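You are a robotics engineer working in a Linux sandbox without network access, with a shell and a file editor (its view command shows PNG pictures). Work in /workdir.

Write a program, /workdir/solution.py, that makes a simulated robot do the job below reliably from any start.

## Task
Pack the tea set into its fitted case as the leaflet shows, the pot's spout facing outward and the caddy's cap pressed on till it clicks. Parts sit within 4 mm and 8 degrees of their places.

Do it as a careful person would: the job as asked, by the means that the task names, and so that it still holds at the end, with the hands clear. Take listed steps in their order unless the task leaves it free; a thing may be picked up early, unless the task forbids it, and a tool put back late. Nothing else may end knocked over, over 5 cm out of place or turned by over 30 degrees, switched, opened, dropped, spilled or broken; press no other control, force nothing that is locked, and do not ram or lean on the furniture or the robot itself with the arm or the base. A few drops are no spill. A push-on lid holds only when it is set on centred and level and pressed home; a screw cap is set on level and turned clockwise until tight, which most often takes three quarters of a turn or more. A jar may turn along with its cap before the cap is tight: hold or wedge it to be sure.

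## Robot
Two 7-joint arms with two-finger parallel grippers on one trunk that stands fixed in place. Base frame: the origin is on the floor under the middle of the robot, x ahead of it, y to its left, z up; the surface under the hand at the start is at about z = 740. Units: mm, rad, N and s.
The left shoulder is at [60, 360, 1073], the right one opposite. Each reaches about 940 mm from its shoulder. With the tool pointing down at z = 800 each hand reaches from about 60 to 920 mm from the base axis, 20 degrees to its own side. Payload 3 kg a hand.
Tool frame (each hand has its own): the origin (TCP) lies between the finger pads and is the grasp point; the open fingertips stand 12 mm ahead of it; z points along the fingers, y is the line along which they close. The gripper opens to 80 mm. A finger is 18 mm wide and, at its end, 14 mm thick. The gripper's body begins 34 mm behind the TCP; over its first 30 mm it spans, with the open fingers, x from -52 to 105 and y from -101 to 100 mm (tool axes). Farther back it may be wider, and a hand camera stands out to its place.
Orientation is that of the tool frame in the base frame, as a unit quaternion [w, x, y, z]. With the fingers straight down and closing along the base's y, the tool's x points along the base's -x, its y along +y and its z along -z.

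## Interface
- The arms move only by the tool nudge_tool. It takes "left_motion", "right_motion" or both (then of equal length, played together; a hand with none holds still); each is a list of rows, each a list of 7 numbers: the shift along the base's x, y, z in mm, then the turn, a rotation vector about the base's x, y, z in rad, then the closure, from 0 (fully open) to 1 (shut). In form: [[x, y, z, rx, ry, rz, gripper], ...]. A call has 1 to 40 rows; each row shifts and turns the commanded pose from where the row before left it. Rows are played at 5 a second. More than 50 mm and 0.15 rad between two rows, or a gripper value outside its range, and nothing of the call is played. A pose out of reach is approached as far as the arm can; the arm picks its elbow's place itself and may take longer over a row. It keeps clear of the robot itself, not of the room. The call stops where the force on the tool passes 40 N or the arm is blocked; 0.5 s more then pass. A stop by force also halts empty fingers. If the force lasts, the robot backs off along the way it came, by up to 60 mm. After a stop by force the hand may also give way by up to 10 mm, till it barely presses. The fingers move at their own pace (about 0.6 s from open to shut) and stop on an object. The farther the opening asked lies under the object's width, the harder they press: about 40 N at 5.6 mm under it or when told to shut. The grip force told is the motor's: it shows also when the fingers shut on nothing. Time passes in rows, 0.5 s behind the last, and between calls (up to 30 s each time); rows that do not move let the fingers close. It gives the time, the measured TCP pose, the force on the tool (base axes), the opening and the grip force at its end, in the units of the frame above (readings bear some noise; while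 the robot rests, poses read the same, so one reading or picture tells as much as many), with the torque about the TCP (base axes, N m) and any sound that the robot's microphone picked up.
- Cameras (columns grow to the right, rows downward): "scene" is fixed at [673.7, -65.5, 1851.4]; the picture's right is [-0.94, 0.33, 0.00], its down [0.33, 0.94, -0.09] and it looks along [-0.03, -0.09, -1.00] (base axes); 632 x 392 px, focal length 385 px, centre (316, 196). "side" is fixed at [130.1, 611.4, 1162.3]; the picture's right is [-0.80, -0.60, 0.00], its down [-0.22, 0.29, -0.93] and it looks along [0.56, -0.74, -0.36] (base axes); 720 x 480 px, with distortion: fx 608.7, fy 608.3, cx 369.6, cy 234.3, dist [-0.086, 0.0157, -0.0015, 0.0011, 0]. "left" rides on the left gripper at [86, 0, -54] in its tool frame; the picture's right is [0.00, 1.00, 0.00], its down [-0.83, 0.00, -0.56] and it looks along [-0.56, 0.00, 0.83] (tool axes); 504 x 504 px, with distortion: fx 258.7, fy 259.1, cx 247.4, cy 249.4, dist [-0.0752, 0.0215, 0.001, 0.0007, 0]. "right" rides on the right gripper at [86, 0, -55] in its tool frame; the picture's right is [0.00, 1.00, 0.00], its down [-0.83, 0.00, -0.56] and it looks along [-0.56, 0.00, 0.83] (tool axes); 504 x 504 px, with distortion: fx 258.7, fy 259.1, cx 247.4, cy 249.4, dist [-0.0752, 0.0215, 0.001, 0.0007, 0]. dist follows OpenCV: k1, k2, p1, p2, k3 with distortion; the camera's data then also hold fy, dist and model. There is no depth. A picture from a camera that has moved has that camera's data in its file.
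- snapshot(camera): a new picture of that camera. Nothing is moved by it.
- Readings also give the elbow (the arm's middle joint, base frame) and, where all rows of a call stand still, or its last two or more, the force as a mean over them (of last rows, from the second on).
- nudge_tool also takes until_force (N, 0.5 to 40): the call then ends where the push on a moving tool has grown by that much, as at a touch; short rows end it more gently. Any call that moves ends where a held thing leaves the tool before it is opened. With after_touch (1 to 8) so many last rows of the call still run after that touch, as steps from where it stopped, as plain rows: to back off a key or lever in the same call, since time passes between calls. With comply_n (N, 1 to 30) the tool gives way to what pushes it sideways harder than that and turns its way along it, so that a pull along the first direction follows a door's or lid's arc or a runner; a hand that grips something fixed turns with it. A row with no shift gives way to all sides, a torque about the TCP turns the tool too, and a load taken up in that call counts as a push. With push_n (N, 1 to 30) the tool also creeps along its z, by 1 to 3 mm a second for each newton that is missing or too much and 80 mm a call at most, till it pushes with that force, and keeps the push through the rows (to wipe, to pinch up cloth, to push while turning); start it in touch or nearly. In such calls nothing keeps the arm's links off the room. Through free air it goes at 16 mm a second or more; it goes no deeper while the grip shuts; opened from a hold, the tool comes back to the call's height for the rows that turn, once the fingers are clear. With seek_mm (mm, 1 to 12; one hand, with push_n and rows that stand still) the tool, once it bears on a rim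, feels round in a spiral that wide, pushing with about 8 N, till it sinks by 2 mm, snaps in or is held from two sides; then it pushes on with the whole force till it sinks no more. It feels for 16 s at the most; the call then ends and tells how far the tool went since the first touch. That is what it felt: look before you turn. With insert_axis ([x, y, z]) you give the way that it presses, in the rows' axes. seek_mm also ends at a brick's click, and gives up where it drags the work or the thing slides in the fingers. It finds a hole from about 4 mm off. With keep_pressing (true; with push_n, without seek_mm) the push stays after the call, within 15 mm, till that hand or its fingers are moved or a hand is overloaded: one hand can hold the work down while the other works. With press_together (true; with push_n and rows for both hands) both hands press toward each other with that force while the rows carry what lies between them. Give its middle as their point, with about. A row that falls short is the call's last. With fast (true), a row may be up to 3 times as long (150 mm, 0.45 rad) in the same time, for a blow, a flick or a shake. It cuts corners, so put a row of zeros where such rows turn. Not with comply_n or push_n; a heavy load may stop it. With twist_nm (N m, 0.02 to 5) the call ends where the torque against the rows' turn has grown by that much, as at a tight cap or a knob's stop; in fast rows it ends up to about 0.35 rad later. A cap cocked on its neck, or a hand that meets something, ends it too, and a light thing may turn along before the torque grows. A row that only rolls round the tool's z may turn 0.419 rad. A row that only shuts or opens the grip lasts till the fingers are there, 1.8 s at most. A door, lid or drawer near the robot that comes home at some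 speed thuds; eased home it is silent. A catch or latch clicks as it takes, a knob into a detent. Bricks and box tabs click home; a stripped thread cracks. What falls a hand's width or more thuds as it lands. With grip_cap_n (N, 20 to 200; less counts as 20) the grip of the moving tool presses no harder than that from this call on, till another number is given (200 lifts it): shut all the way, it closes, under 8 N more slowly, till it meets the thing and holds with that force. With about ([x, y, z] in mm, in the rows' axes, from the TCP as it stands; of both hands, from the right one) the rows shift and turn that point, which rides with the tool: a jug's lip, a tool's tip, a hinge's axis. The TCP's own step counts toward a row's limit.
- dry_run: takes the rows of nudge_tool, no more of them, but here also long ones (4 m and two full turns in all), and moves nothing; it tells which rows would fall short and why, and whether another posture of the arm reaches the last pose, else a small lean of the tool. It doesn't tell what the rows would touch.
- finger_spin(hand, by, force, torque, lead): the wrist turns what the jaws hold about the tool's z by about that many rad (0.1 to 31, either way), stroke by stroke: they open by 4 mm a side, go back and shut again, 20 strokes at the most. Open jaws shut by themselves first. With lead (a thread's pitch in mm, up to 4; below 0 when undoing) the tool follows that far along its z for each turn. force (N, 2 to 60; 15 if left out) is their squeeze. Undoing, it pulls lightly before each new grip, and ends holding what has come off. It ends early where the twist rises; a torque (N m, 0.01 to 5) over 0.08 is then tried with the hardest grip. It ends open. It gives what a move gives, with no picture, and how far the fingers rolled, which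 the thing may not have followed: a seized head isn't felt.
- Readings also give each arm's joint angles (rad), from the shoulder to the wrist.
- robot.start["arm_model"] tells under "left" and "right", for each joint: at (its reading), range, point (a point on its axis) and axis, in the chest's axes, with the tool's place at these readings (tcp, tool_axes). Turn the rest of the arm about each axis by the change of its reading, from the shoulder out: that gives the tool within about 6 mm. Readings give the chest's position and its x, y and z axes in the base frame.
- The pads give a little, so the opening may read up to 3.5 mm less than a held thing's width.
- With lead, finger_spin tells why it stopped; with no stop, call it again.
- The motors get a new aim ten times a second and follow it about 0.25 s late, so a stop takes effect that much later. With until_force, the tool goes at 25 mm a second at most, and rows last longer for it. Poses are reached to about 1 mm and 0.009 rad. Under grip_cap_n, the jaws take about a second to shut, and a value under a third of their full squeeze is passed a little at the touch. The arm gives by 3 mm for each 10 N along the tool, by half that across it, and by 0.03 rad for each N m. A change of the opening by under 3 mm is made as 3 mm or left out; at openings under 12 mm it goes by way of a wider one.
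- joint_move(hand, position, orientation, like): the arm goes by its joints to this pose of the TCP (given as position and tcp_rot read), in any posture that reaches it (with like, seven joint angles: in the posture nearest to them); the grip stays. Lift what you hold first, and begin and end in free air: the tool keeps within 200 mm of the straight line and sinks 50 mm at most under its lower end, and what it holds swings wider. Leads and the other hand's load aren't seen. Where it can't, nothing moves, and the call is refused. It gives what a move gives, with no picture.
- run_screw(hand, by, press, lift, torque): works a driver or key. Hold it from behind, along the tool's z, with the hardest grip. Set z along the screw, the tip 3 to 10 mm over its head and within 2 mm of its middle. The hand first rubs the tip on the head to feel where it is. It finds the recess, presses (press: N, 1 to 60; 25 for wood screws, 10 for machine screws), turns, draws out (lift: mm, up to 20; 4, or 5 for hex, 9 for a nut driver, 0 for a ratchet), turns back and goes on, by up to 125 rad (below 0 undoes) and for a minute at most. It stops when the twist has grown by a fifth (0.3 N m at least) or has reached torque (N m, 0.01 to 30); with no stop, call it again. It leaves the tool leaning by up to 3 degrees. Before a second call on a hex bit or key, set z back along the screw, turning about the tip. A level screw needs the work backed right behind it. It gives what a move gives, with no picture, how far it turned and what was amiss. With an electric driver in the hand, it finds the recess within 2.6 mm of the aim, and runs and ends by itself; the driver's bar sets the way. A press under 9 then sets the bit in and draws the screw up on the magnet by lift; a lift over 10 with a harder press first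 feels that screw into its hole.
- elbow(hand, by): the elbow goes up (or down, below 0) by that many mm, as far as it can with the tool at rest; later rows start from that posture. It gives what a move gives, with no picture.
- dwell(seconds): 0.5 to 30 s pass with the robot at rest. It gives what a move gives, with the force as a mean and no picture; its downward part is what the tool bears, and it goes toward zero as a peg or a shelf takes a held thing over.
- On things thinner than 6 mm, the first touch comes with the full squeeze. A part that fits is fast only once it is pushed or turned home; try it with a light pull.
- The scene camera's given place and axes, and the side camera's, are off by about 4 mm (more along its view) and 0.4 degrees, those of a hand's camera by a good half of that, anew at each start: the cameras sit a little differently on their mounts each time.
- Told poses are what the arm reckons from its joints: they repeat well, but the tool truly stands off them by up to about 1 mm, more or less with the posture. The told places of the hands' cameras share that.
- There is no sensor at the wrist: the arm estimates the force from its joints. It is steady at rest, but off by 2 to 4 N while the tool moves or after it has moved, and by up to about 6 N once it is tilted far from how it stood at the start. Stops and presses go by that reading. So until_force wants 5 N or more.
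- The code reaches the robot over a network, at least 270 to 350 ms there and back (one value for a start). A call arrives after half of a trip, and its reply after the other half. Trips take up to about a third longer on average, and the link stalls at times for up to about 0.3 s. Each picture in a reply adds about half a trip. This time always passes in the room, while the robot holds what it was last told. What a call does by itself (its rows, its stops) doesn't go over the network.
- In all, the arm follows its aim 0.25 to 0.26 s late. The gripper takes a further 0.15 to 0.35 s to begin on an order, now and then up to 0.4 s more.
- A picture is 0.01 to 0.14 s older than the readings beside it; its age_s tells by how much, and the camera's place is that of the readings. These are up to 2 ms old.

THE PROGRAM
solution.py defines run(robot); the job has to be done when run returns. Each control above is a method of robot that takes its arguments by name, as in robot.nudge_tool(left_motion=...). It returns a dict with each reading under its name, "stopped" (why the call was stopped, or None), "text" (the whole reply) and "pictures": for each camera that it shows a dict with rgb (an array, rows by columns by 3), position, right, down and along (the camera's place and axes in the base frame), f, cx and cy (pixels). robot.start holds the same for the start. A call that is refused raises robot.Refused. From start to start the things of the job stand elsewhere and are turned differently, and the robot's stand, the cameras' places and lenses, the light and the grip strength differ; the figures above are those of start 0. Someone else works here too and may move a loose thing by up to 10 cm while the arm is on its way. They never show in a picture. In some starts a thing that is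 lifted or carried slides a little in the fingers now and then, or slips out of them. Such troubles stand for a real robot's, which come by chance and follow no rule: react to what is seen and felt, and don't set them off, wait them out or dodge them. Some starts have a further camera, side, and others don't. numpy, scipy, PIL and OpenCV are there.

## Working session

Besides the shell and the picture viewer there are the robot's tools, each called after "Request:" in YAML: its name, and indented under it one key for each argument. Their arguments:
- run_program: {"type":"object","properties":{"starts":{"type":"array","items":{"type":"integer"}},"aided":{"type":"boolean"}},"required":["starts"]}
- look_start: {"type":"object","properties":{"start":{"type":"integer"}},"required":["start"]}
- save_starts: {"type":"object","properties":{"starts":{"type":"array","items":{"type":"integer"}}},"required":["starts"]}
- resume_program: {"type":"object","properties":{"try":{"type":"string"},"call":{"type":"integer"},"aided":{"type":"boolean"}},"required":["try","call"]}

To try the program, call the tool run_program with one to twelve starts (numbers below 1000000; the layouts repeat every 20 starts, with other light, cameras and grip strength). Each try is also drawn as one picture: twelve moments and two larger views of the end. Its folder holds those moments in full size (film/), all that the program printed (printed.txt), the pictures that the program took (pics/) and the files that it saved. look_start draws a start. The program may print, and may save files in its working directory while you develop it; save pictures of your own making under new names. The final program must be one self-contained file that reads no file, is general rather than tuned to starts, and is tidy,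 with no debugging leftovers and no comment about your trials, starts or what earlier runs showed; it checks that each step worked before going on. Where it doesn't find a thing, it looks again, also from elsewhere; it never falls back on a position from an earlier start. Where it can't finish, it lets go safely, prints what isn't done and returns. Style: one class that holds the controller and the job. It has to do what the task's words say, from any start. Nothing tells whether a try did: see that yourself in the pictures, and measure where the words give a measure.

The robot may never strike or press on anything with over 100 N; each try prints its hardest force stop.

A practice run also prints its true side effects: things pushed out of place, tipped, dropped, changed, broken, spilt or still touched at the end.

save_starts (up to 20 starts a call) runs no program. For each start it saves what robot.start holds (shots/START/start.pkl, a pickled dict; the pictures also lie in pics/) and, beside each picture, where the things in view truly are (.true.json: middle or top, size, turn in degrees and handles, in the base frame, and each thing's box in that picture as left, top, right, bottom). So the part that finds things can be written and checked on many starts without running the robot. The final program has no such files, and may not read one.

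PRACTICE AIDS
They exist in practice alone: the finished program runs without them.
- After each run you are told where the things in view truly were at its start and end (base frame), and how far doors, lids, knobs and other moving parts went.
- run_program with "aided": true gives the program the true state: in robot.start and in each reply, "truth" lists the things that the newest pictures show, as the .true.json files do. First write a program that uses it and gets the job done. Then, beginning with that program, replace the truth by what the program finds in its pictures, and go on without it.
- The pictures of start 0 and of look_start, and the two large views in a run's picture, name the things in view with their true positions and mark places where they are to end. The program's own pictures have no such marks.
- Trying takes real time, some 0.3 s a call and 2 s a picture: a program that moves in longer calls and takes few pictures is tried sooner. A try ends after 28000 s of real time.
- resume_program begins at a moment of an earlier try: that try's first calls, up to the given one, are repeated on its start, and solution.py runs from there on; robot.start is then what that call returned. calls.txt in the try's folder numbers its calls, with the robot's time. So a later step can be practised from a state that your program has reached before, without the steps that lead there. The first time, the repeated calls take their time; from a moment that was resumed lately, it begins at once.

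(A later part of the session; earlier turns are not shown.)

```bash
cd /workdir; sed -n '200,$p' runs/053_start249/log.txt | cut -c1-210 | grep -v '^ *[0-9.]* *\(case\|load\) ' | head -130
```

```text
 865.4   release [-0.4 -0.4  5.5 -0.4 -0.2 -0.1] [2.8, -2.1, -0.5] call 465
 872.1   inplace #127 11 True True e0.81 c0.85 s0.76 mm232 [-19.9 -68.  -28.2] t0.7 y-90
 872.1 PACKED 12 saucer [-19.9 -68.  -28.2] t0.7 y-90 | truth d[ 0.1  0.2 -0.2] t0 y180.0 cpu 91
 872.1 -- attempt at call 470 [ 24 -44 -33 151 -24  69   7] [ 30  29 -17 114  12  39   6]
 892.0 plan 12 saucer left RELAY [462.  152.2 778.9] c36.7 lean 27 84 tilt 180 69 w50 open 66 head -38 -90 call 472
 905.6   study #129 True [573.9 264.5 749.6] t0.0 y52 s0.85 e0.89 | truth d[ 0.9 -0.5  0.6] t0 y-38.0
 905.6 plan 12 saucer left RELAY [462.  155.9 740.3] c15.9 lean 0 0 tilt 0 0 w50 open 66 head -38 -45 call 479
 916.7   study #130 True [573.8 264.5 749.5] t0.0 y52 s0.85 e0.89 | truth d[ 0.8 -0.5  0.6] t0 y-38.0
 922.0   study #131 True [573.9 264.6 749.4] t0.0 y52 s0.81 e0.85 | truth d[ 0.9 -0.4  0.4] t0 y-38.0
 924.6   gap 49.0
 937.1   release [-192.2  373.5  -26.6   -0.    -0.2   45. ] [0.4, -0.1, 5.6] call 493
 942.1 -- attempt at call 496 [ 76  29 -41 142  50  24 -53] [ 17 -41 -27 151 -18  68   3]
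 946.6 plan 12 saucer right direct c4.8 lean 0 0 tilt 0 0 w50 open 66 head 45 0 call 498
 954.9   study #133 True [461.2 156.4 740.1] t0.0 y46 s0.73 e0.85 | truth d[0.2 0.4 0.1] t0 y-45.0
 954.9 plan 12 saucer right direct c4.8 lean 0 0 tilt 0 0 w50 open 66 head 46 0 call 502
 962.0   study #134 True [461.2 156.5 740. ] t0.0 y45 s0.63 e0.84 | truth d[0.2 0.5 0.1] t0 y-45.0
 967.3   study #135 True [461.4 156.8 739.8] t0.0 y45 s0.56 e0.80 | truth d[ 0.4  0.8 -0.1] t0 y-45.0
 969.7   gap 49.0
 988.1   release [-0.2  0.   1.   0.1  0.4 -0. ] [-0.4, 0.7, 0.3] call 518
 995.1   inplace #138 12 True True e0.88 c0.84 s0.84 mm268 [-19.8 -68.  -19.8] t0.2 y-1
 995.1 PACKED 13 saucer [-19.8 -68.  -19.8] t0.2 y-1 | truth d[0.1 0.4 0.3] t0 y-90.0 cpu 111
 995.1 -- attempt at call 523 [ 126   45 -144  150   26   71  -36] [ 28  28 -15 114  12  40   6]
1010.7 plan 13 saucer left RELAY [495.3 117.3 778.9] c37.1 lean 27 84 tilt 180 69 w50 open 66 head -92 -135 call 525
1023.5   study #140 True [590.3 139.4 749.8] t0.0 y-2 s0.71 e0.83 | truth d[ 0.3 -0.6  0.9] t0 y-92.0
1023.5 plan 13 saucer left RELAY [498.  119.9 740.3] c15.7 lean 0 0 tilt 0 0 w50 open 66 head -92 -90 call 532
1034.9   study #141 True [590.6 139.2 749.4] t0.0 y-2 s0.81 e0.88 | truth d[ 0.6 -0.8  0.5] t0 y-92.0
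1040.3   study #142 True [590.9 139.2 749.2] t0.0 y-2 s0.77 e0.85 | truth d[ 0.9 -0.8  0.3] t0 y-92.0
1042.7   gap 49.1
1048.1 DROP saucer [498.4 119.8 787.1] row 3 of 6 case [-174.3  269.6    0.1]
1050.3 PRINT Setback: the saucer slipped out of the fingers.
1050.3 -- attempt at call 543 [ 69  24 -38 134  31  33 -86] [ 14 -40 -25 151 -17  67   1]
1065.4   near [497.9 119.7 777.5] #146 []
1065.4 refound [('saucer', '[539.7 135.4 747.5] t13.5 y79', 0.63, '| truth d[-0.2 -0.5  1.4] t14 y-101.0')] []
1070.7 plan 13 saucer right direct c5.8 lean 13 0 tilt 13 0 w50 open 66 head -11 -0 call 557
1083.9   study #148 True [539.5 135.7 746.5] t14.0 y79 s0.83 e0.87 | truth d[-0.5 -0.3  0.4] t14 y-101.0
1083.9 plan 13 saucer right direct c5.9 lean 14 0 tilt 14 0 w50 open 66 head -11 -0 call 564
1091.1   study #149 True [539.5 135.7 746.6] t14.2 y79 s0.84 e0.88 | truth d[-0.5 -0.3  0.6] t14 y-101.0
1096.5   study #150 True [539.7 135.7 746.7] t14.6 y79 s0.71 e0.86 | truth d[-0.3 -0.3  0.6] t14 y-101.0
1098.8   gap 49.3
1115.8   release [ 0.1  0.2  0.5  0.2 -0.  -0.3] [-0.1, -0.5, 1.1] call 580
1122.6   inplace #153 13 True True e0.95 c0.94 s0.91 mm279 [-19.8 -67.7 -12. ] t0.1 y89
1122.6 PACKED 14 saucer [-19.8 -67.7 -12. ] t0.1 y89 | truth d[0.4 0.6 0.2] t0 y-91.0 cpu 129
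1122.6 -- attempt at call 585 [ 43 -55 -47 149 -38  79  21] [ 29  28 -16 114  12  40   6]
1132.6 plan 14 saucer left RELAY [495.3  81.3 778.9] c37.1 lean 27 84 tilt 180 69 w50 open 66 head -96 -135 call 587
1147.5   study #155 True [595.4  54.3 749.5] t0.0 y-6 s0.77 e0.81 | truth d[ 0.4 -0.7  0.5] t0 y-96.0
1147.5 plan 14 saucer left RELAY [498.   83.9 740.3] c15.7 lean 0 0 tilt 0 0 w50 open 66 head -96 -90 call 594
1158.8   study #156 True [595.6  54.2 749.3] t0.0 y-6 s0.87 e0.91 | truth d[ 0.6 -0.8  0.3] t0 y-96.0
1163.9   study #157 True [595.7  54.1 749.4] t0.0 y-6 s0.83 e0.87 | truth d[ 0.7 -0.9  0.4] t0 y-96.0
1166.4   gap 49.3
1174.0 DROP saucer low case [-180.5  234.6    2.1]
1176.1 PRINT Setback: the saucer slipped out of the fingers.
1176.1 -- attempt at call 606 [ 80  26 -42 136  17  23 -65] [ 16 -40 -26 151 -18  68   3]
1191.2   near [493.7  86.3 780.2] #161 []
1191.2 refound [('saucer', '[492.3  86.4 740. ] t0.0 y-0', 0.69, '| truth d[-0.7 -0.6  0.1] t0 y-90.0')] []
1196.6 plan 14 saucer right direct c5.0 lean 0 0 tilt 0 0 w50 open 66 head 90 -0 call 620
1205.0   study #162 True [492.   87.2 740.1] t0.0 y-1 s0.81 e0.84 | truth d[-1.   0.2  0.1] t0 y-90.0
1205.0 plan 14 saucer right direct c5.0 lean 0 0 tilt 0 0 w50 open 66 head 89 -0 call 624
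1212.0   study #163 True [492.   87.3 739.8] t0.0 y-0 s0.82 e0.85 | truth d[-1.   0.3 -0.2] t0 y-90.0
1217.2   study #164 True [492.1  87.3 740. ] t0.0 y-1 s0.75 e0.81 | truth d[-0.9  0.3  0.1] t0 y-90.0
1219.5   gap 49.3
1236.1   release [ 0.7 -0.2  0.8  0.2 -0.1  0.2] [0.7, -1.4, 1.5] call 640
1242.9   inplace #167 14 True True e0.94 c0.95 s0.90 mm310 [-18.9 -67.9  -3.9] t0.1 y-90
1242.9 PACKED 15 saucer [-18.9 -67.9  -3.9] t0.1 y-90 | truth d[-0.1  0.3  0.3] t0 y180.0 cpu 140
1242.9 -- attempt at call 645 [ 47 -58 -49 148 -41  81  23] [ 42  30 -30 113  22  43  -1]
1242.9 plan 15 tongs right direct c6.6 lean 0 0 tilt 0 0 w14 open 30 head -32 90 call 646
1253.5   study #169 True [ 490.7 -559.5  740.4] t0.0 y148 s0.82 e0.84 | truth d[0.7 0.5 0.9] t0 y148.0
1253.5 plan 15 tongs right direct c6.6 lean 0 0 tilt 0 0 w14 open 30 head -32 90 call 653
1261.4   study #170 True [ 490.6 -559.5  740.6] t0.0 y148 s0.55 e0.79 | truth d[0.6 0.5 1.1] t0 y148.0
1266.5   study #171 True [ 490.3 -559.5  740.8] t0.0 y148 s0.77 e0.88 | truth d[0.3 0.5 1.3] t0 y148.0
1268.4   gap 12.8
1277.0 DROP tongs [597.3 -82.8 821.9] row 18 of 22 case [-75.4  67.   34.8]
1279.2 PRINT Setback: the tongs slipped out of the fingers.
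1279.2 -- attempt at call 664 [ 47 -58 -49 148 -41  81  23] [ 35  28  -9 112  13  44 -67]
1288.2   inplace #172 15 True False e0.49 c0.14 s0.13 mm557 [-78.3  67.5  -9.9] t49.2 y-88
1303.6   near [596.1 -82.8 808.4] #177 []
1303.6 refound [('tongs', '[ 534.5 -140.5  747.7] t90.0 y-102', 0.79, '| truth d[0.2 0.1 0.7] t90 y-102.0')] []
1303.6 plan 15 tongs right RELAY [ 467.3 -137.4  748.2] c45.0 lean 0 0 tilt 90 90 w15 open 24 head 78 45 call 683
1321.6   study #179 True [ 534.3 -140.4  747.7] t90.0 y-102 s0.79 e0.83 | truth d[0.  0.2 0.7] t90 y-102.0
1321.6 plan 15 tongs right RELAY [ 467.3 -137.4  748.2] c45.0 lean 0 0 tilt 90 90 w15 open 24 head 78 45 call 690
1332.6   study #180 True [ 534.4 -140.   747.9] t90.0 y-102 s0.73 e0.78 | truth d[0.1 0.6 0.9] t90 y-102.0
1337.7   study #181 True [ 534.2 -140.3  747.8] t89.7 y-102 s0.86 e0.94 | truth d[-0.1  0.3  0.8] t90 y-102.0
1339.6   gap 14.2
1350.6   release [-163.5  -42.6  -21.9  -35.1  -84.9  -35. ] [-0.9, -0.7, 5.5] call 703
1355.6 -- attempt at call 706 [ 47 -58 -49 148 -41  81  23] [ 46  18 -13 148  21  13 -32]
1369.7   near [ 462.2 -131.3  749.1] #186 []
1369.7 refound [('tongs', '[ 467.5 -137.1  748. ] t90.0 y-135', 0.82, '| truth d[-0.8 -0.8  1. ] t90 y-135.0')] []
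1369.7 plan 15 tongs right PASS [510.   0. 960.] c2.1 lean 20 48 tilt 90 45 w15 open 31 head 45 -8 call 719
1389.0   study #188 True [ 456.8 -126.7  747.7] t90.0 y-135 s0.72 e0.76 | truth d[-0.9 -1.   0.7] t90 y-135.0
1389.0 plan 15 tongs right PASS [510.   0. 960.] c2.1 lean 20 48 tilt 90 135 w15 open 31 head 45 -8 call 726
1396.6   study #189 True [ 456.6 -126.8  747.6] t90.0 y-135 s0.65 e0.71 | truth d[-1.1 -1.1  0.6] t90 y-135.0
1401.9   study #190 True [ 456.  -127.2  748.2] t90.0 y-135 s0.40 e0.62 | truth d[-1.7 -1.5  1.2] t90 y-135.0
1403.9   gap 14.6
1413.5   armroom 368 sink 30 [ 54.5   4.3 -13.3 136.3 111.8  18.1 -56. ]
1413.5   armroom 368 sink 30 [ 54.5   4.3 -13.3 136.3 111.8  18.1 -56. ]
1420.8   armroom 399 sink 30 [129.6 -54.7 -98.  107.6  -6.1  62.1  22.1]
1420.8   armroom 399 sink 30 [129.6 -54.7 -98.  107.6  -6.1  62.1  22.1]
1431.5   gap 9.5
1437.3 -- attempt at call 746 [ 140  -58 -105  115   -9   46   23] [ 52 -23 -15 155  79  14 -29]
1460.4   release [-92.5  87.8 -32.8   1.8  -1.3 -88.1] [0.8, -2.1, 2.3] call 754
1470.4 plan 15 tongs right direct c6.9 lean 2 0 tilt 2 0 w14 open 30 head 2 90 call 759
1483.2   study #195 True [461.5  47.9 740.7] t0.0 y-178 s0.66 e0.85 | truth d[ 0.5 -0.1  1.2] t0 y-178.0
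1483.2 plan 15 tongs right direct c6.8 lean 0 0 tilt 0 0 w14 open 30 head 2 90 call 766
1491.8   study #196 True [461.6  47.9 740.7] t0.0 y-178 s0.34 e0.82 | truth d[ 0.6 -0.1  1.2] t0 y-178.0
1496.9   study #197 True [461.4  47.6 740.7] t0.0 y-178 s0.39 e0.88 | truth d[ 0.4 -0.4  1.2] t0 y-178.0
1498.8   gap 12.8
1516.9   tipping [0.1 0.1 0. ]
1516.9   release [-0.3  0.4  6.6  0.1  0.  -0.3] [-0.7, 2.0, -0.2] call 786
1533.9   inplace #203 15 True True e0.84 c0.74 s0.83 mm1309 [-76.5  68.8 -11.8] t0.3 y-90
1533.9 PACKED 16 tongs [-76.5  68.8 -11.8] t0.3 y-90 | truth d[-0.6  1.3  0.9] t0 y-90.0 cpu 162
1533.9 -- attempt at call 797 [ 57 -69 -54 147 -49  90  31] [ 13  21  13 121  -6  37 -30]
1533.9 plan 16 brush right direct c6.3 lean 0 0 tilt 0 0 w14 open 30 head 90 90 call 798
1545.0   study #207 True [ 571.8 -479.8  749.2] t0.0 y-90 s0.82 e0.87 | truth d[-0.2  0.2  0.7] t0 y-90.0
1545.0 plan 16 brush right direct c6.3 lean 0 0 tilt 0 0 w14 open 30 head 90 90 call 805
1552.5   study #208 True [ 571.8 -479.5  749.3] t0.0 y-90 s0.78 e0.83 | truth d[-0.2  0.5  0.8] t0 y-90.0
1557.7   study #209 True [ 571.9 -479.6  749.4] t0.0 y-90 s0.75 e0.80 | truth d[-0.1  0.4  0.9] t0 y-90.0
1559.5   gap 13.0
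1565.1 DROP brush [ 582.8 -364.2  821.7] row 3 of 12 case [ -90.3 -214.6   34.6]
1567.3 PRINT Setback: the brush slipped out of the fingers.
1567.3 -- attempt at call 816 [ 57 -69 -54 147 -49  90  31] [ -5  15   4 137  -7  23 -83]
1582.0   near [ 584.1 -364.2  808.7] #213 []
1582.0 refound [('brush', '[ 555.6 -464.4  748.9] t0.0 y-108', 0.79, '| truth d[-0.4  0.6  0.4] t90 y-108.0')] []
1582.0 plan 16 brush right direct c6.2 lean 0 0 tilt 0 0 w14 open 30 head 72 90 call 829
1594.5   study #215 True [ 555.4 -464.6  749.3] t0.0 y-108 s0.70 e0.74 | truth d[-0.6  0.4  0.8] t90 y-108.0
1594.5 plan 16 brush right direct c6.2 lean 0 0 tilt 0 0 w14 open 30 head 72 90 call 836
1601.9   study #216 True [ 555.4 -464.7  749.1] t0.0 y-108 s0.62 e0.66 | truth d[-0.6  0.3  0.6] t90 y-108.0
1607.2   study #217 True [ 555.5 -464.6  750.1] t0.0 y-108 s0.56 e0.60 | truth d[-0.5  0.4  1.6] t90 y-108.0
1609.1   gap 13.9
1611.5 PRINT Setback: the brush lies on its side.
1611.5 -- attempt at call 845 [ 57 -69 -54 147 -49  90  31] [-18  28   5 134  -7  18 -79]
1611.5 plan 16 brush right PASS [510.   0. 960.] c2.0 lean 20 48 tilt 0 45 w14 open 30 head 72 -8 call 846
```

```bash
cd /workdir; cat src/p2.py src/p3.py
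```

```text
# ---------------------------------------------------------------- the tea set

TABLE_HEIGHT = 740.0
TRAY_THICKNESS = 9.0
CASE_HEIGHT = 38.0
CASE_TOP = TABLE_HEIGHT + TRAY_THICKNESS + CASE_HEIGHT
JUG_LIP = np.array([29.0, 0.0, 58.0])


def jug_shape():
    lip = 4.3 * np.clip(1 - np.abs((np.arange(40) * 9 + 180) % 360 - 180) / 30, 0, 1)[:, None] ** 1.5 * ring(1)
    return solid(stack([(ring(0), 0, 'green'), (ring(18.7), 0, 'green'), (ring(23.4), 43.5, 'green'),
                        (ring(25.3) + lip, 58, 'green'), (ring(22.5) + lip, 58, 'green'), (ring(21), 43.5, 'green'),
                        (ring(17.3), 5.2, 'shade'), (ring(0), 5.2, 'shade')]))


def tongs_shape():
    arm = [(-60, 1.35, 1.35), (-46.5, 2.15, 2.15), (-12, 5.1, 1.5), (45, 6.3, 1.6), (60, 4.5, 1.5)]
    shape = solid(*[bar([(x, oblong(half, 7.5) + (side * y, 7.5), 'cane') for x, y, half in arm]) for side in (-1, 1)])
    sides = np.where(shape.normals[:, 1] * shape.skin[:, 1] < 0, 'cleft', 'brass')
    shape.paints = np.where(np.abs(shape.normals[:, 1]) > 0.5, sides, 'cane')
    return shape


def brush_shape():
    sections = [(-55, 5.5, 6, 'bamboo'), (-52, 7, 7.5, 'bamboo'), (16, 7, 7.5, 'bamboo'), (18, 6.4, 6.4, 'brass'),
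                (25.3, 6.4, 6.4, 'bristle'), (54.5, 6.2, 6.2, 'bristle')]
    return solid(bar([(x, rounded(wide, high, 2.6) + (0, 7.5), paint) for x, wide, high, paint in sections]))


SHAPES = {
    'pot': solid(
        lathe([(0, 0, 'clay'), (26, 0, 'clay'), (29.7, 3, 'clay'), (29.6, 45.4, 'clay'), (27.6, 51.3, 'clay'),
               (17.8, 52.3, 'clay'), (17.4, 48.2, 'shade'), (25.7, 43.7, 'shade'), (0, 4, 'shade')]),
        tube([(28.2, 23.2, 5.3), (35.2, 25.2, 5.1), (40.7, 31.2, 4.6), (43.2, 40.2, 4.2), (49.2, 49.4, 3.6)], 'clay'),
        tube([(x, z, 2.9) for x, z in [(-28, 43.7), (-40, 45.7), (-46.3, 42.7), (-49.7, 35.2), (-48.5, 24.5),
                                       (-40, 16), (-28, 14.5)]], 'clay')),
    'jug': jug_shape(),
    'caddy': solid(lathe([(0, 0, 'blue'), (22, 0, 'blue'), (22, 48.2, 'brass'), (21.1, 50.5, 'brass'),
                          (18.6, 60.1, 'brass'), (18.1, 60.1, 'shade'), (19.9, 44.8, 'shade'), (0, 43, 'shade')])),
    'cap': solid(lathe([(0, 13, 'blue'), (20, 13, 'blue'), (21, 0, 'blue'), (22.3, 0, 'blue'), (22.3, 13.6, 'blue'),
                        (21.3, 15.2, 'blue'), (0, 15.2, 'blue')])),
    'sieve': solid(lathe([(0, 0, 'steel'), (15.1, 0, 'steel'), (21.5, 13, 'bamboo'), (27, 13, 'bamboo'),
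                          (27.2, 22.2, 'bamboo'), (22.4, 22.2, 'bamboo'), (19.5, 12.3, 'steel'), (14.3, 1.3, 'steel'),
                          (0, 1.3, 'steel')])),
    'infuser': solid(lathe([(0, 0, 'steel'), (16.2, 0, 'steel'), (16.9, 29.8, 'steel'), (20.4, 29.8, 'steel'),
                            (20.7, 38.3, 'steel'), (16.8, 38.3, 'steel'), (13.4, 1.6, 'steel'), (0, 1.6, 'steel')])),
    'lid': solid(lathe([(0, 0, 'clay'), (14.8, 0, 'clay'), (14.5, 6.7, 'clay'), (20.8, 6.7, 'clay'),
                        (21.2, 9.1, 'clay'), (5.9, 12.9, 'clay'), (6.6, 22.6, 'clay'), (3.8, 23.7, 'clay'),
                        (0, 24.2, 'clay')])),
    'cup': solid(lathe([(0, 0, 'green'), (14.5, 0, 'green'), (25, 36, 'glaze'), (23.8, 36, 'glaze'),
                        (14.7, 2.5, 'glaze'), (0, 2.5, 'glaze')])),
    'saucer': solid(
        stack([(rounded(0, 0, 0), 0, 'bamboo'), (rounded(25, 25, 6.5), 0, 'bamboo'),
               (rounded(25, 25, 6.5), 8, 'bamboo'), (rounded(0, 0, 0), 8, 'bamboo')]),
        lathe([(19.1, 7.9, 'bamboo'), (19.1, 8.1, 'bamboo'), (17.5, 8.1, 'bamboo'), (17.5, 7.9, 'bamboo')])),
    'tongs': tongs_shape(),
    'brush': brush_shape(),
}

BARS = ('tongs', 'brush')
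ROUND = 360


def traits(hold, reach, rests, symmetry=ROUND, azimuths=range(0, 360, 15), lookalikes=((0, 180),)):
    """What the finder and the hands need to know of a kind of part.

    hold: the height at which the pads take it; reach: how far the fingertips pass that point;
    rests: the tilts at which it lies still; symmetry: how many turns about its z leave it as it was;
    azimuths: the sides from which it can be taken; lookalikes: (yaw, roll) of poses that look much the same.
    """
    return Record(hold=hold, reach=reach, rests=rests, symmetry=symmetry, azimuths=azimuths, lookalikes=lookalikes)


ACROSS_SPOUT = [side + off for side in (0, 180) for off in (0, -15, 15, -30, 30)]
KINDS = {
    'cup': traits(36, 6.5, (0, 74, 180)),
    'jug': traits(57, 9, (0, 83, 180), 1, ACROSS_SPOUT, [(yaw, 0) for yaw in range(20, 360, 20)] + [(0, 180)]),
    'lid': traits(20, 5, (0, 137)),
    'pot': traits(41, 6, (0, 90, -90, 180), 1, ACROSS_SPOUT, [(180, 0), (0, 180), (180, 180)]),
    'cap': traits(8, 5, (0, 180)),
    'caddy': traits(43, 7, (0, 90, 180)),
    'saucer': traits(5, 3.5, (0, 180), 4, (0, 90, 180, 270)),
    'sieve': traits(18, 3.5, (0, 180)),
    'brush': traits(12, 3, (0,), 1, (0, 180), [(180, 0)]),
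    'infuser': traits(34.5, 3.5, (0, 82, 180)),
    'tongs': traits(12, 3, (0, 90), 1, (0, 180), list(product((0, 180), (0, 90, 180)))[1:]),
}

# The case's frame lies in the middle of the foam's top, the pot's pocket at +x and +y.
CASE_OUTLINE = oblong(102, 150)
FOAM_OUTLINE = oblong(97.1, 145.1)
POCKETS = [ring(30.5) + (52, 75), oblong(6.2, 55.3) + (52, 75), ring(22.5) + (52, -28), ring(22.9) + (52, -100),
           ring(23.5) + (-19.2, 102), ring(23.5) + (-19.2, 36),
           oblong(26, 26) + (-19.2, -68), oblong(11.9, 48) + (-19.2, -68),
           oblong(9, 61) + (-76.2, 68), oblong(18, 15) + (-76.2, 68),
           oblong(8, 56) + (-76.2, -70), oblong(18, 15) + (-76.2, -70)]
TRAY_OUTLINE = oblong(128.5, 418)
TABLE_OUTLINE = oblong(400, 600) + (15, 0)
LEAFLET_OUTLINE = oblong(155, 210)
LEAFLET_SLOPE = 60


def step(kind, place, seat, depth, yaw=0, onto=None):
    """A part's place in the case's frame: x and y, the height of its foot and how deep it is let in.

    A part that goes onto another is placed from that one's foot; onto is that one's number in STEPS.
    """
    return Record(kind=kind, frame=pose((*place, seat), turn(Z, yaw)), depth=depth, onto=onto)


STEPS = [step('caddy', (52, -100), -28, 28), step('jug', (52, -28), -28, 28, -90), step('pot', (52, 75), -28, 28, 90),
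         step('sieve', (0, 0), 45, 13, onto=1), step('infuser', (0, 0), 22.3, 29.5, onto=2),
         step('lid', (0, 0), 31, 7, onto=4), step('cap', (0, 0), 48, 12, onto=0),
         step('cup', (-19.2, 102), -28, 28), step('cup', (-19.2, 36), -28, 28),
         step('cup', (0, 0), 9.7, 26.3, onto=7), step('cup', (0, 0), 9.7, 26.3, onto=8),
         *[step('saucer', (-19.2, -68), -depth, depth) for depth in (28, 20, 12, 4)],
         step('tongs', (-76.2, 68), -12, 12, -90), step('brush', (-76.2, -70), -12, 12, -90)]
JUG_STEP, SIEVE_STEP = 1, 3


def depth_in(polygon, points):
    """How far the points lie inside a convex, anticlockwise polygon (below 0: outside)."""
    inward = unit(np.roll(polygon, -1, 0) - polygon)[:, ::-1] * [-1, 1]
    return (points[:, :2] @ inward.T - np.sum(polygon * inward, 1)).min(1)


def depth_in_pockets(points):
    return np.max([depth_in(pocket, points) for pocket in POCKETS], 0)


def plate(border, holes, paint, step):
    """A flat, level shape with holes."""
    corners = [np.c_[polygon, np.zeros(len(polygon))] for polygon in [border] + holes]
    points, tangents, lengths, _ = subdivide(np.vstack(corners), np.vstack([np.roll(c, -1, 0) for c in corners]), 4.0)
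    skin = np.array(list(product(*[np.arange(-half + 1, half, step) for half in border[0]], [0.0])))
    for hole in holes:
        keep = depth_in(hole, points) < 0.5
        points, tangents, lengths, skin = points[keep], tangents[keep], lengths[keep], skin[depth_in(hole, skin) < 0]
    up = np.tile(Z, (len(points), 1))
    return Record(triangles=np.zeros((0, 3, 3)), facing=np.zeros((0, 3)), points=points, tangents=tangents,
                  lengths=lengths, one=up, other=up, marked=np.ones(len(points)), skin=skin,
                  normals=np.tile(Z, (len(skin), 1)), paints=np.full(len(skin), paint), corners=corners[0],
                  middle=np.zeros(3), radius=np.linalg.norm(border[0]))


CASE = plate(FOAM_OUTLINE, POCKETS, 'foam', 4.0)
TRAY = plate(TRAY_OUTLINE, [], 'tray', 7.0)
LEAFLET = plate(LEAFLET_OUTLINE, [], 'paper', 10.0)


# ---------------------------------------------------------------- the hand

FINGERTIP = 12.0
FULL_GAP = 80.0


def hand_boxes(narrow, wide):
    """Boxes (low and high corner, tool frame) round the hand with its fingers anywhere between two gaps."""
    boxes = [[(-21, -103, -70), (21, 103, -34)], [(-24, -105, -112), (24, 105, -70)],
             [(-53, -15, -84), (-21, 15, -43)], [(70, -15, -84), (108, 15, -45)], [(21, -7, -100), (70, 7, -66)],
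             [(-50, -100, -155), (70, 100, -112)], [(-55, -55, -270), (55, 55, -155)]]
    for half, inner, outer, back, front in [(9, 0, 14, -3, FINGERTIP), (9.5, 0, 18, -9, -3),
                                            (10.5, 8, 22, -15, -9), (10.5, 10, 26, -34, -15)]:
        boxes += [[(-half, narrow / 2 + inner, back), (half, wide / 2 + outer, front)],
                  [(-half, -wide / 2 - outer, back), (half, -narrow / 2 - inner, front)]]
    return np.array(boxes, float)


def box_corners(boxes):
    return np.asarray(boxes)[..., list(product((0, 1), repeat=3)), range(3)].reshape(-1, 3)


# ---------------------------------------------------------------- pictures

def make_view(picture, tool, camera, gap, foam):
    """A hand camera's picture with its edge strengths and the pixels that the hand leaves free."""
    rgb = picture['rgb'].astype(np.float32)
    smooth = cv2.GaussianBlur(rgb, (0, 0), 0.7)
    light = cv2.GaussianBlur(rgb.mean(2), (0, 0), 4) + 25
    channels = smooth @ np.array([[0.33, 0.9, 0.4], [0.33, -0.9, 0.4], [0.33, 0, -0.8]], np.float32)
    gx, gy = (cv2.Scharr(channels, -1, *order) / (32 * light[..., None]) for order in ((1, 0), (0, 1)))
    view = Record(rgb=smooth, tensor=np.dstack([(gx * gx).sum(2), (gx * gy).sum(2), (gy * gy).sum(2)]),
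                  tool=tool, camera=camera, foam=np.float32(foam),
                  focal=np.array([picture['f'], picture.get('fy', picture['f'])]),
                  centre=np.array([picture['cx'], picture['cy']]), dist=np.array(picture.get('dist', np.zeros(5))))
    view.free = np.zeros(rgb.shape[:2], np.uint8)
    view.free[4:-4, 4:-4] = 1
    boxes = hand_boxes(gap, gap)
    for box in [boxes[0], *boxes[7:]]:
        corners = box_corners(box)
        points = np.vstack([corners, subdivide(corners[[0, 1, 4, 5]], corners[[2, 3, 6, 7]], 20.0)[0]])
        cv2.fillConvexPoly(view.free, cv2.convexHull(project(view, carry(tool, points)).astype(np.int32)), 0)
    view.free = cv2.erode(view.free, np.ones((7, 7), np.uint8))
    return view


def camera_pose(picture):
    axes = np.array([picture[key] for key in ('right', 'down', 'along')], float).T
    return pose(picture['position'], Rotation.from_matrix(axes).as_matrix())


def project(view, points):
    local = (points - view.camera[:3, 3]) @ view.camera[:3, :3]
    depth = np.maximum(local[..., 2], 1e-3)
    x, y = np.clip(local[..., 0] / depth, -3, 3), np.clip(local[..., 1] / depth, -3, 3)
    k1, k2, p1, p2, _ = view.dist
    r2 = x * x + y * y
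    scale = 1 + r2 * (k1 + k2 * r2)
    return np.stack([x * scale + 2 * p1 * x * y + p2 * (r2 + 2 * x * x),
                     y * scale + p1 * (r2 + 2 * y * y) + 2 * p2 * x * y], -1) * view.focal + view.centre


def sample(image, pixels):
    pixels = pixels.astype(np.float32)
    return cv2.remap(image, pixels[..., 0], pixels[..., 1], cv2.INTER_LINEAR)


def contrast(tensor, normals):
    """Strength of the picture's edges across the given normals, less that along them."""
    nx, ny = normals[..., 0], normals[..., 1]
    across = tensor[..., 0] * nx * nx + 2 * tensor[..., 1] * nx * ny + tensor[..., 2] * ny * ny
    return np.sqrt(np.maximum(across - 3 * (tensor[..., 0] + tensor[..., 2] - across), 0))


def sureness(strengths):
    return strengths ** 2 / (strengths ** 2 + 0.018 ** 2)


def match_edges(view, points, tangents, reach):
    """For model edge points: the offset of the picture's edge (px), its strength and px per mm."""
    pixels = project(view, points)
    along = unit(project(view, points + 0.5 * tangents) - pixels)
    normals = along[:, ::-1] * [-1, 1]
    steps = np.arange(-np.ceil(2 * reach) - 1, np.ceil(2 * reach) + 1.1, 1.0)
    lines = pixels[:, None] + steps[:, None] * normals[:, None]
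    tensor = sum(sample(view.tensor, lines + side * along[:, None]) for side in (-1.2, 0, 1.2)) / 3
    profile = contrast(tensor, normals[:, None])
    before, middle, after = profile[:, :-2], profile[:, 1:-1], profile[:, 2:]
    peak = (middle > before) & (middle >= after)
    offsets = steps[1:-1] + np.where(peak, 0.5 * (after - before) / np.maximum(2 * middle - before - after, 1e-9), 0)
    best = np.argmax(peak * np.sqrt(middle) * np.exp(-0.5 * (offsets / reach) ** 2), 1)
    rows = np.arange(len(points))
    slopes = 10 * np.sum((project(view, points + 0.1 * np.eye(3)[:, None]) - pixels) * normals, 2).T
    return offsets[rows, best], (peak * middle)[rows, best], slopes


def look_up(image, pixels):
    pixels = np.rint(pixels).astype(int)
    return image[np.clip(pixels[..., 1], 0, image.shape[0] - 1), np.clip(pixels[..., 0], 0, image.shape[1] - 1)]


def in_sight(view, points, blockers):
    """Which points show in the view past the hand and the blockers, a list of (shape, frame)."""
    eye = view.camera[:3, 3]
    shown = look_up(view.free, project(view, points)) > 0
    rays = unit(points - eye)
    for shape, frame in blockers:
        local_eye, local = carry(inverse(frame), eye), carry(inverse(frame), points)
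        if shape is CASE:
            below = np.flatnonzero(shown & (local[:, 2] < -0.5))
            crossing = local_eye + (local[below] - local_eye) * (local_eye[2] / (local_eye[2] - local[below, 2:]))
            inside = depth_in(CASE_OUTLINE, local[below]) > 0
            shown[below] = np.where(inside, depth_in_pockets(crossing) > 1, depth_in(CASE_OUTLINE, crossing) < -1)
        else:
            near = np.linalg.norm(np.cross(carry(frame, shape.middle) - eye, rays), axis=1) < shape.radius
            near = np.flatnonzero(shown & near)
            if len(near):
                shown[near] = ~hidden(shape, local_eye, local[near])
    return shown


def edges_in_sight(view, shape, frame, blockers):
    """Numbers and weights of the shape's edge samples that show in the view."""
    if np.linalg.norm(project(view, carry(frame, shape.middle)) - view.centre) > 330 + 2 * shape.radius:
        return np.zeros(0, int), np.zeros(0)
    numbers, weights = outline(shape, carry(inverse(frame), view.camera[:3, 3]))
    shown = in_sight(view, carry(frame, shape.points[numbers]), blockers)
    return numbers[shown], weights[shown]


def edge_equations(view, shape, frame, numbers, weights, reach):
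    """Rows (px per twist of the frame), offsets (px) and weights of the edge samples' matches."""
    points = carry(frame, shape.points[numbers])
    offsets, strengths, slopes = match_edges(view, points, shape.tangents[numbers] @ frame[:3, :3].T, reach)
    trust = sureness(strengths) / (1 + (2 * offsets / max(reach, 1.5)) ** 2)
    return np.c_[slopes, np.cross(points - frame[:3, 3], slopes)], offsets, weights * trust / 4


def fit(shape, frame, views, spread, reaches, blockers=(), expected=None, axes=np.eye(3)):
    """The shape's pose that matches the views' edges.

    spread is how far (mm, degrees) it may lie from the expected pose along and about the given axes.
    """
    expected = frame if expected is None else expected
    scaled = np.kron(np.eye(2), axes.T) / np.r_[spread[:3], np.radians(spread[3:])][:, None]
    prior = scaled.T @ scaled
    for step, reach in enumerate(reaches):
        if step % 2 == 0:
            sights = [(view, *edges_in_sight(view, shape, frame, blockers)) for view in views]
        matrix, vector = prior.copy(), prior @ twist_between(frame, expected)
        for view, numbers, weights in sights:
            if len(numbers):
                rows, offsets, trust = edge_equations(view, shape, frame, numbers, weights, reach)
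                matrix += rows.T @ (rows * trust[:, None])
                vector += rows.T @ (offsets * trust)
        frame = twisted(frame, np.linalg.solve(matrix, vector))
    return frame


def align_case(case, view):
    """The pose near the given one at which the case matches the view best."""
    best = Record(edges=-1)
    for shift in sorted(product(range(-12, 13, 6), range(-12, 13, 6), (-9, 0, 9)), key=np.linalg.norm):
        frame = fit(CASE, pose(shift) @ case, [view], (8, 8, 8, 0.5, 0.5, 2), (5, 4, 3, 2, 1.5, 1))
        edges = support(CASE, frame, [view]).edges
        if edges > best.edges:
            best = Record(edges=edges, frame=frame)
        if edges > 0.8:
            break
    return best.frame


def calibrate(views, case, doubt):
    """The case's pose and the error of the camera's mount that make the views agree.

    doubt is how far the case may lie from the given pose. Each view has a small error of its own besides.
    """
    told = [view.camera for view in views]
    prior = 1 / np.r_[doubt, 1e-4, 1e-4, 1, 2.5, 2.5, 4, [0.005] * 3, ([0.4] * 3 + [0.0007] * 3) * len(views)] ** 2
    errors = [inverse(view.camera) @ case @ inverse(align_case(case, view)) @ view.camera for view in views]
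    first, state = case, np.concatenate([np.zeros(12)] + [twist_between(pose(), error) for error in errors])
    for reach in (2, 2, 2, 1.5, 1, 1, 1):
        matrix, vector = np.diag(prior), -prior * state
        for k, view in enumerate(views):
            own = slice(12 + 6 * k, 18 + 6 * k)
            view.camera = told[k] @ twisted(pose(), state[6:12] + state[own])
            numbers, weights = edges_in_sight(view, CASE, case, ())
            if len(numbers):
                moves, offsets, trust = edge_equations(view, CASE, case, numbers, weights, reach)
                turns = moves[:, 3:] + np.cross(case[:3, 3] - view.camera[:3, 3], moves[:, :3])
                rows = np.zeros((len(moves), len(prior)))
                rows[:, :6] = moves
                rows[:, 6:12] = rows[:, own] = -np.c_[moves[:, :3] @ told[k][:3, :3], turns @ told[k][:3, :3]]
                matrix += rows.T @ (rows * trust[:, None])
                vector += rows.T @ (offsets * trust)
        state += np.linalg.solve(matrix, vector)
        case = twisted(first, state[:6])
    return case, twisted(pose(), state[6:12])
```

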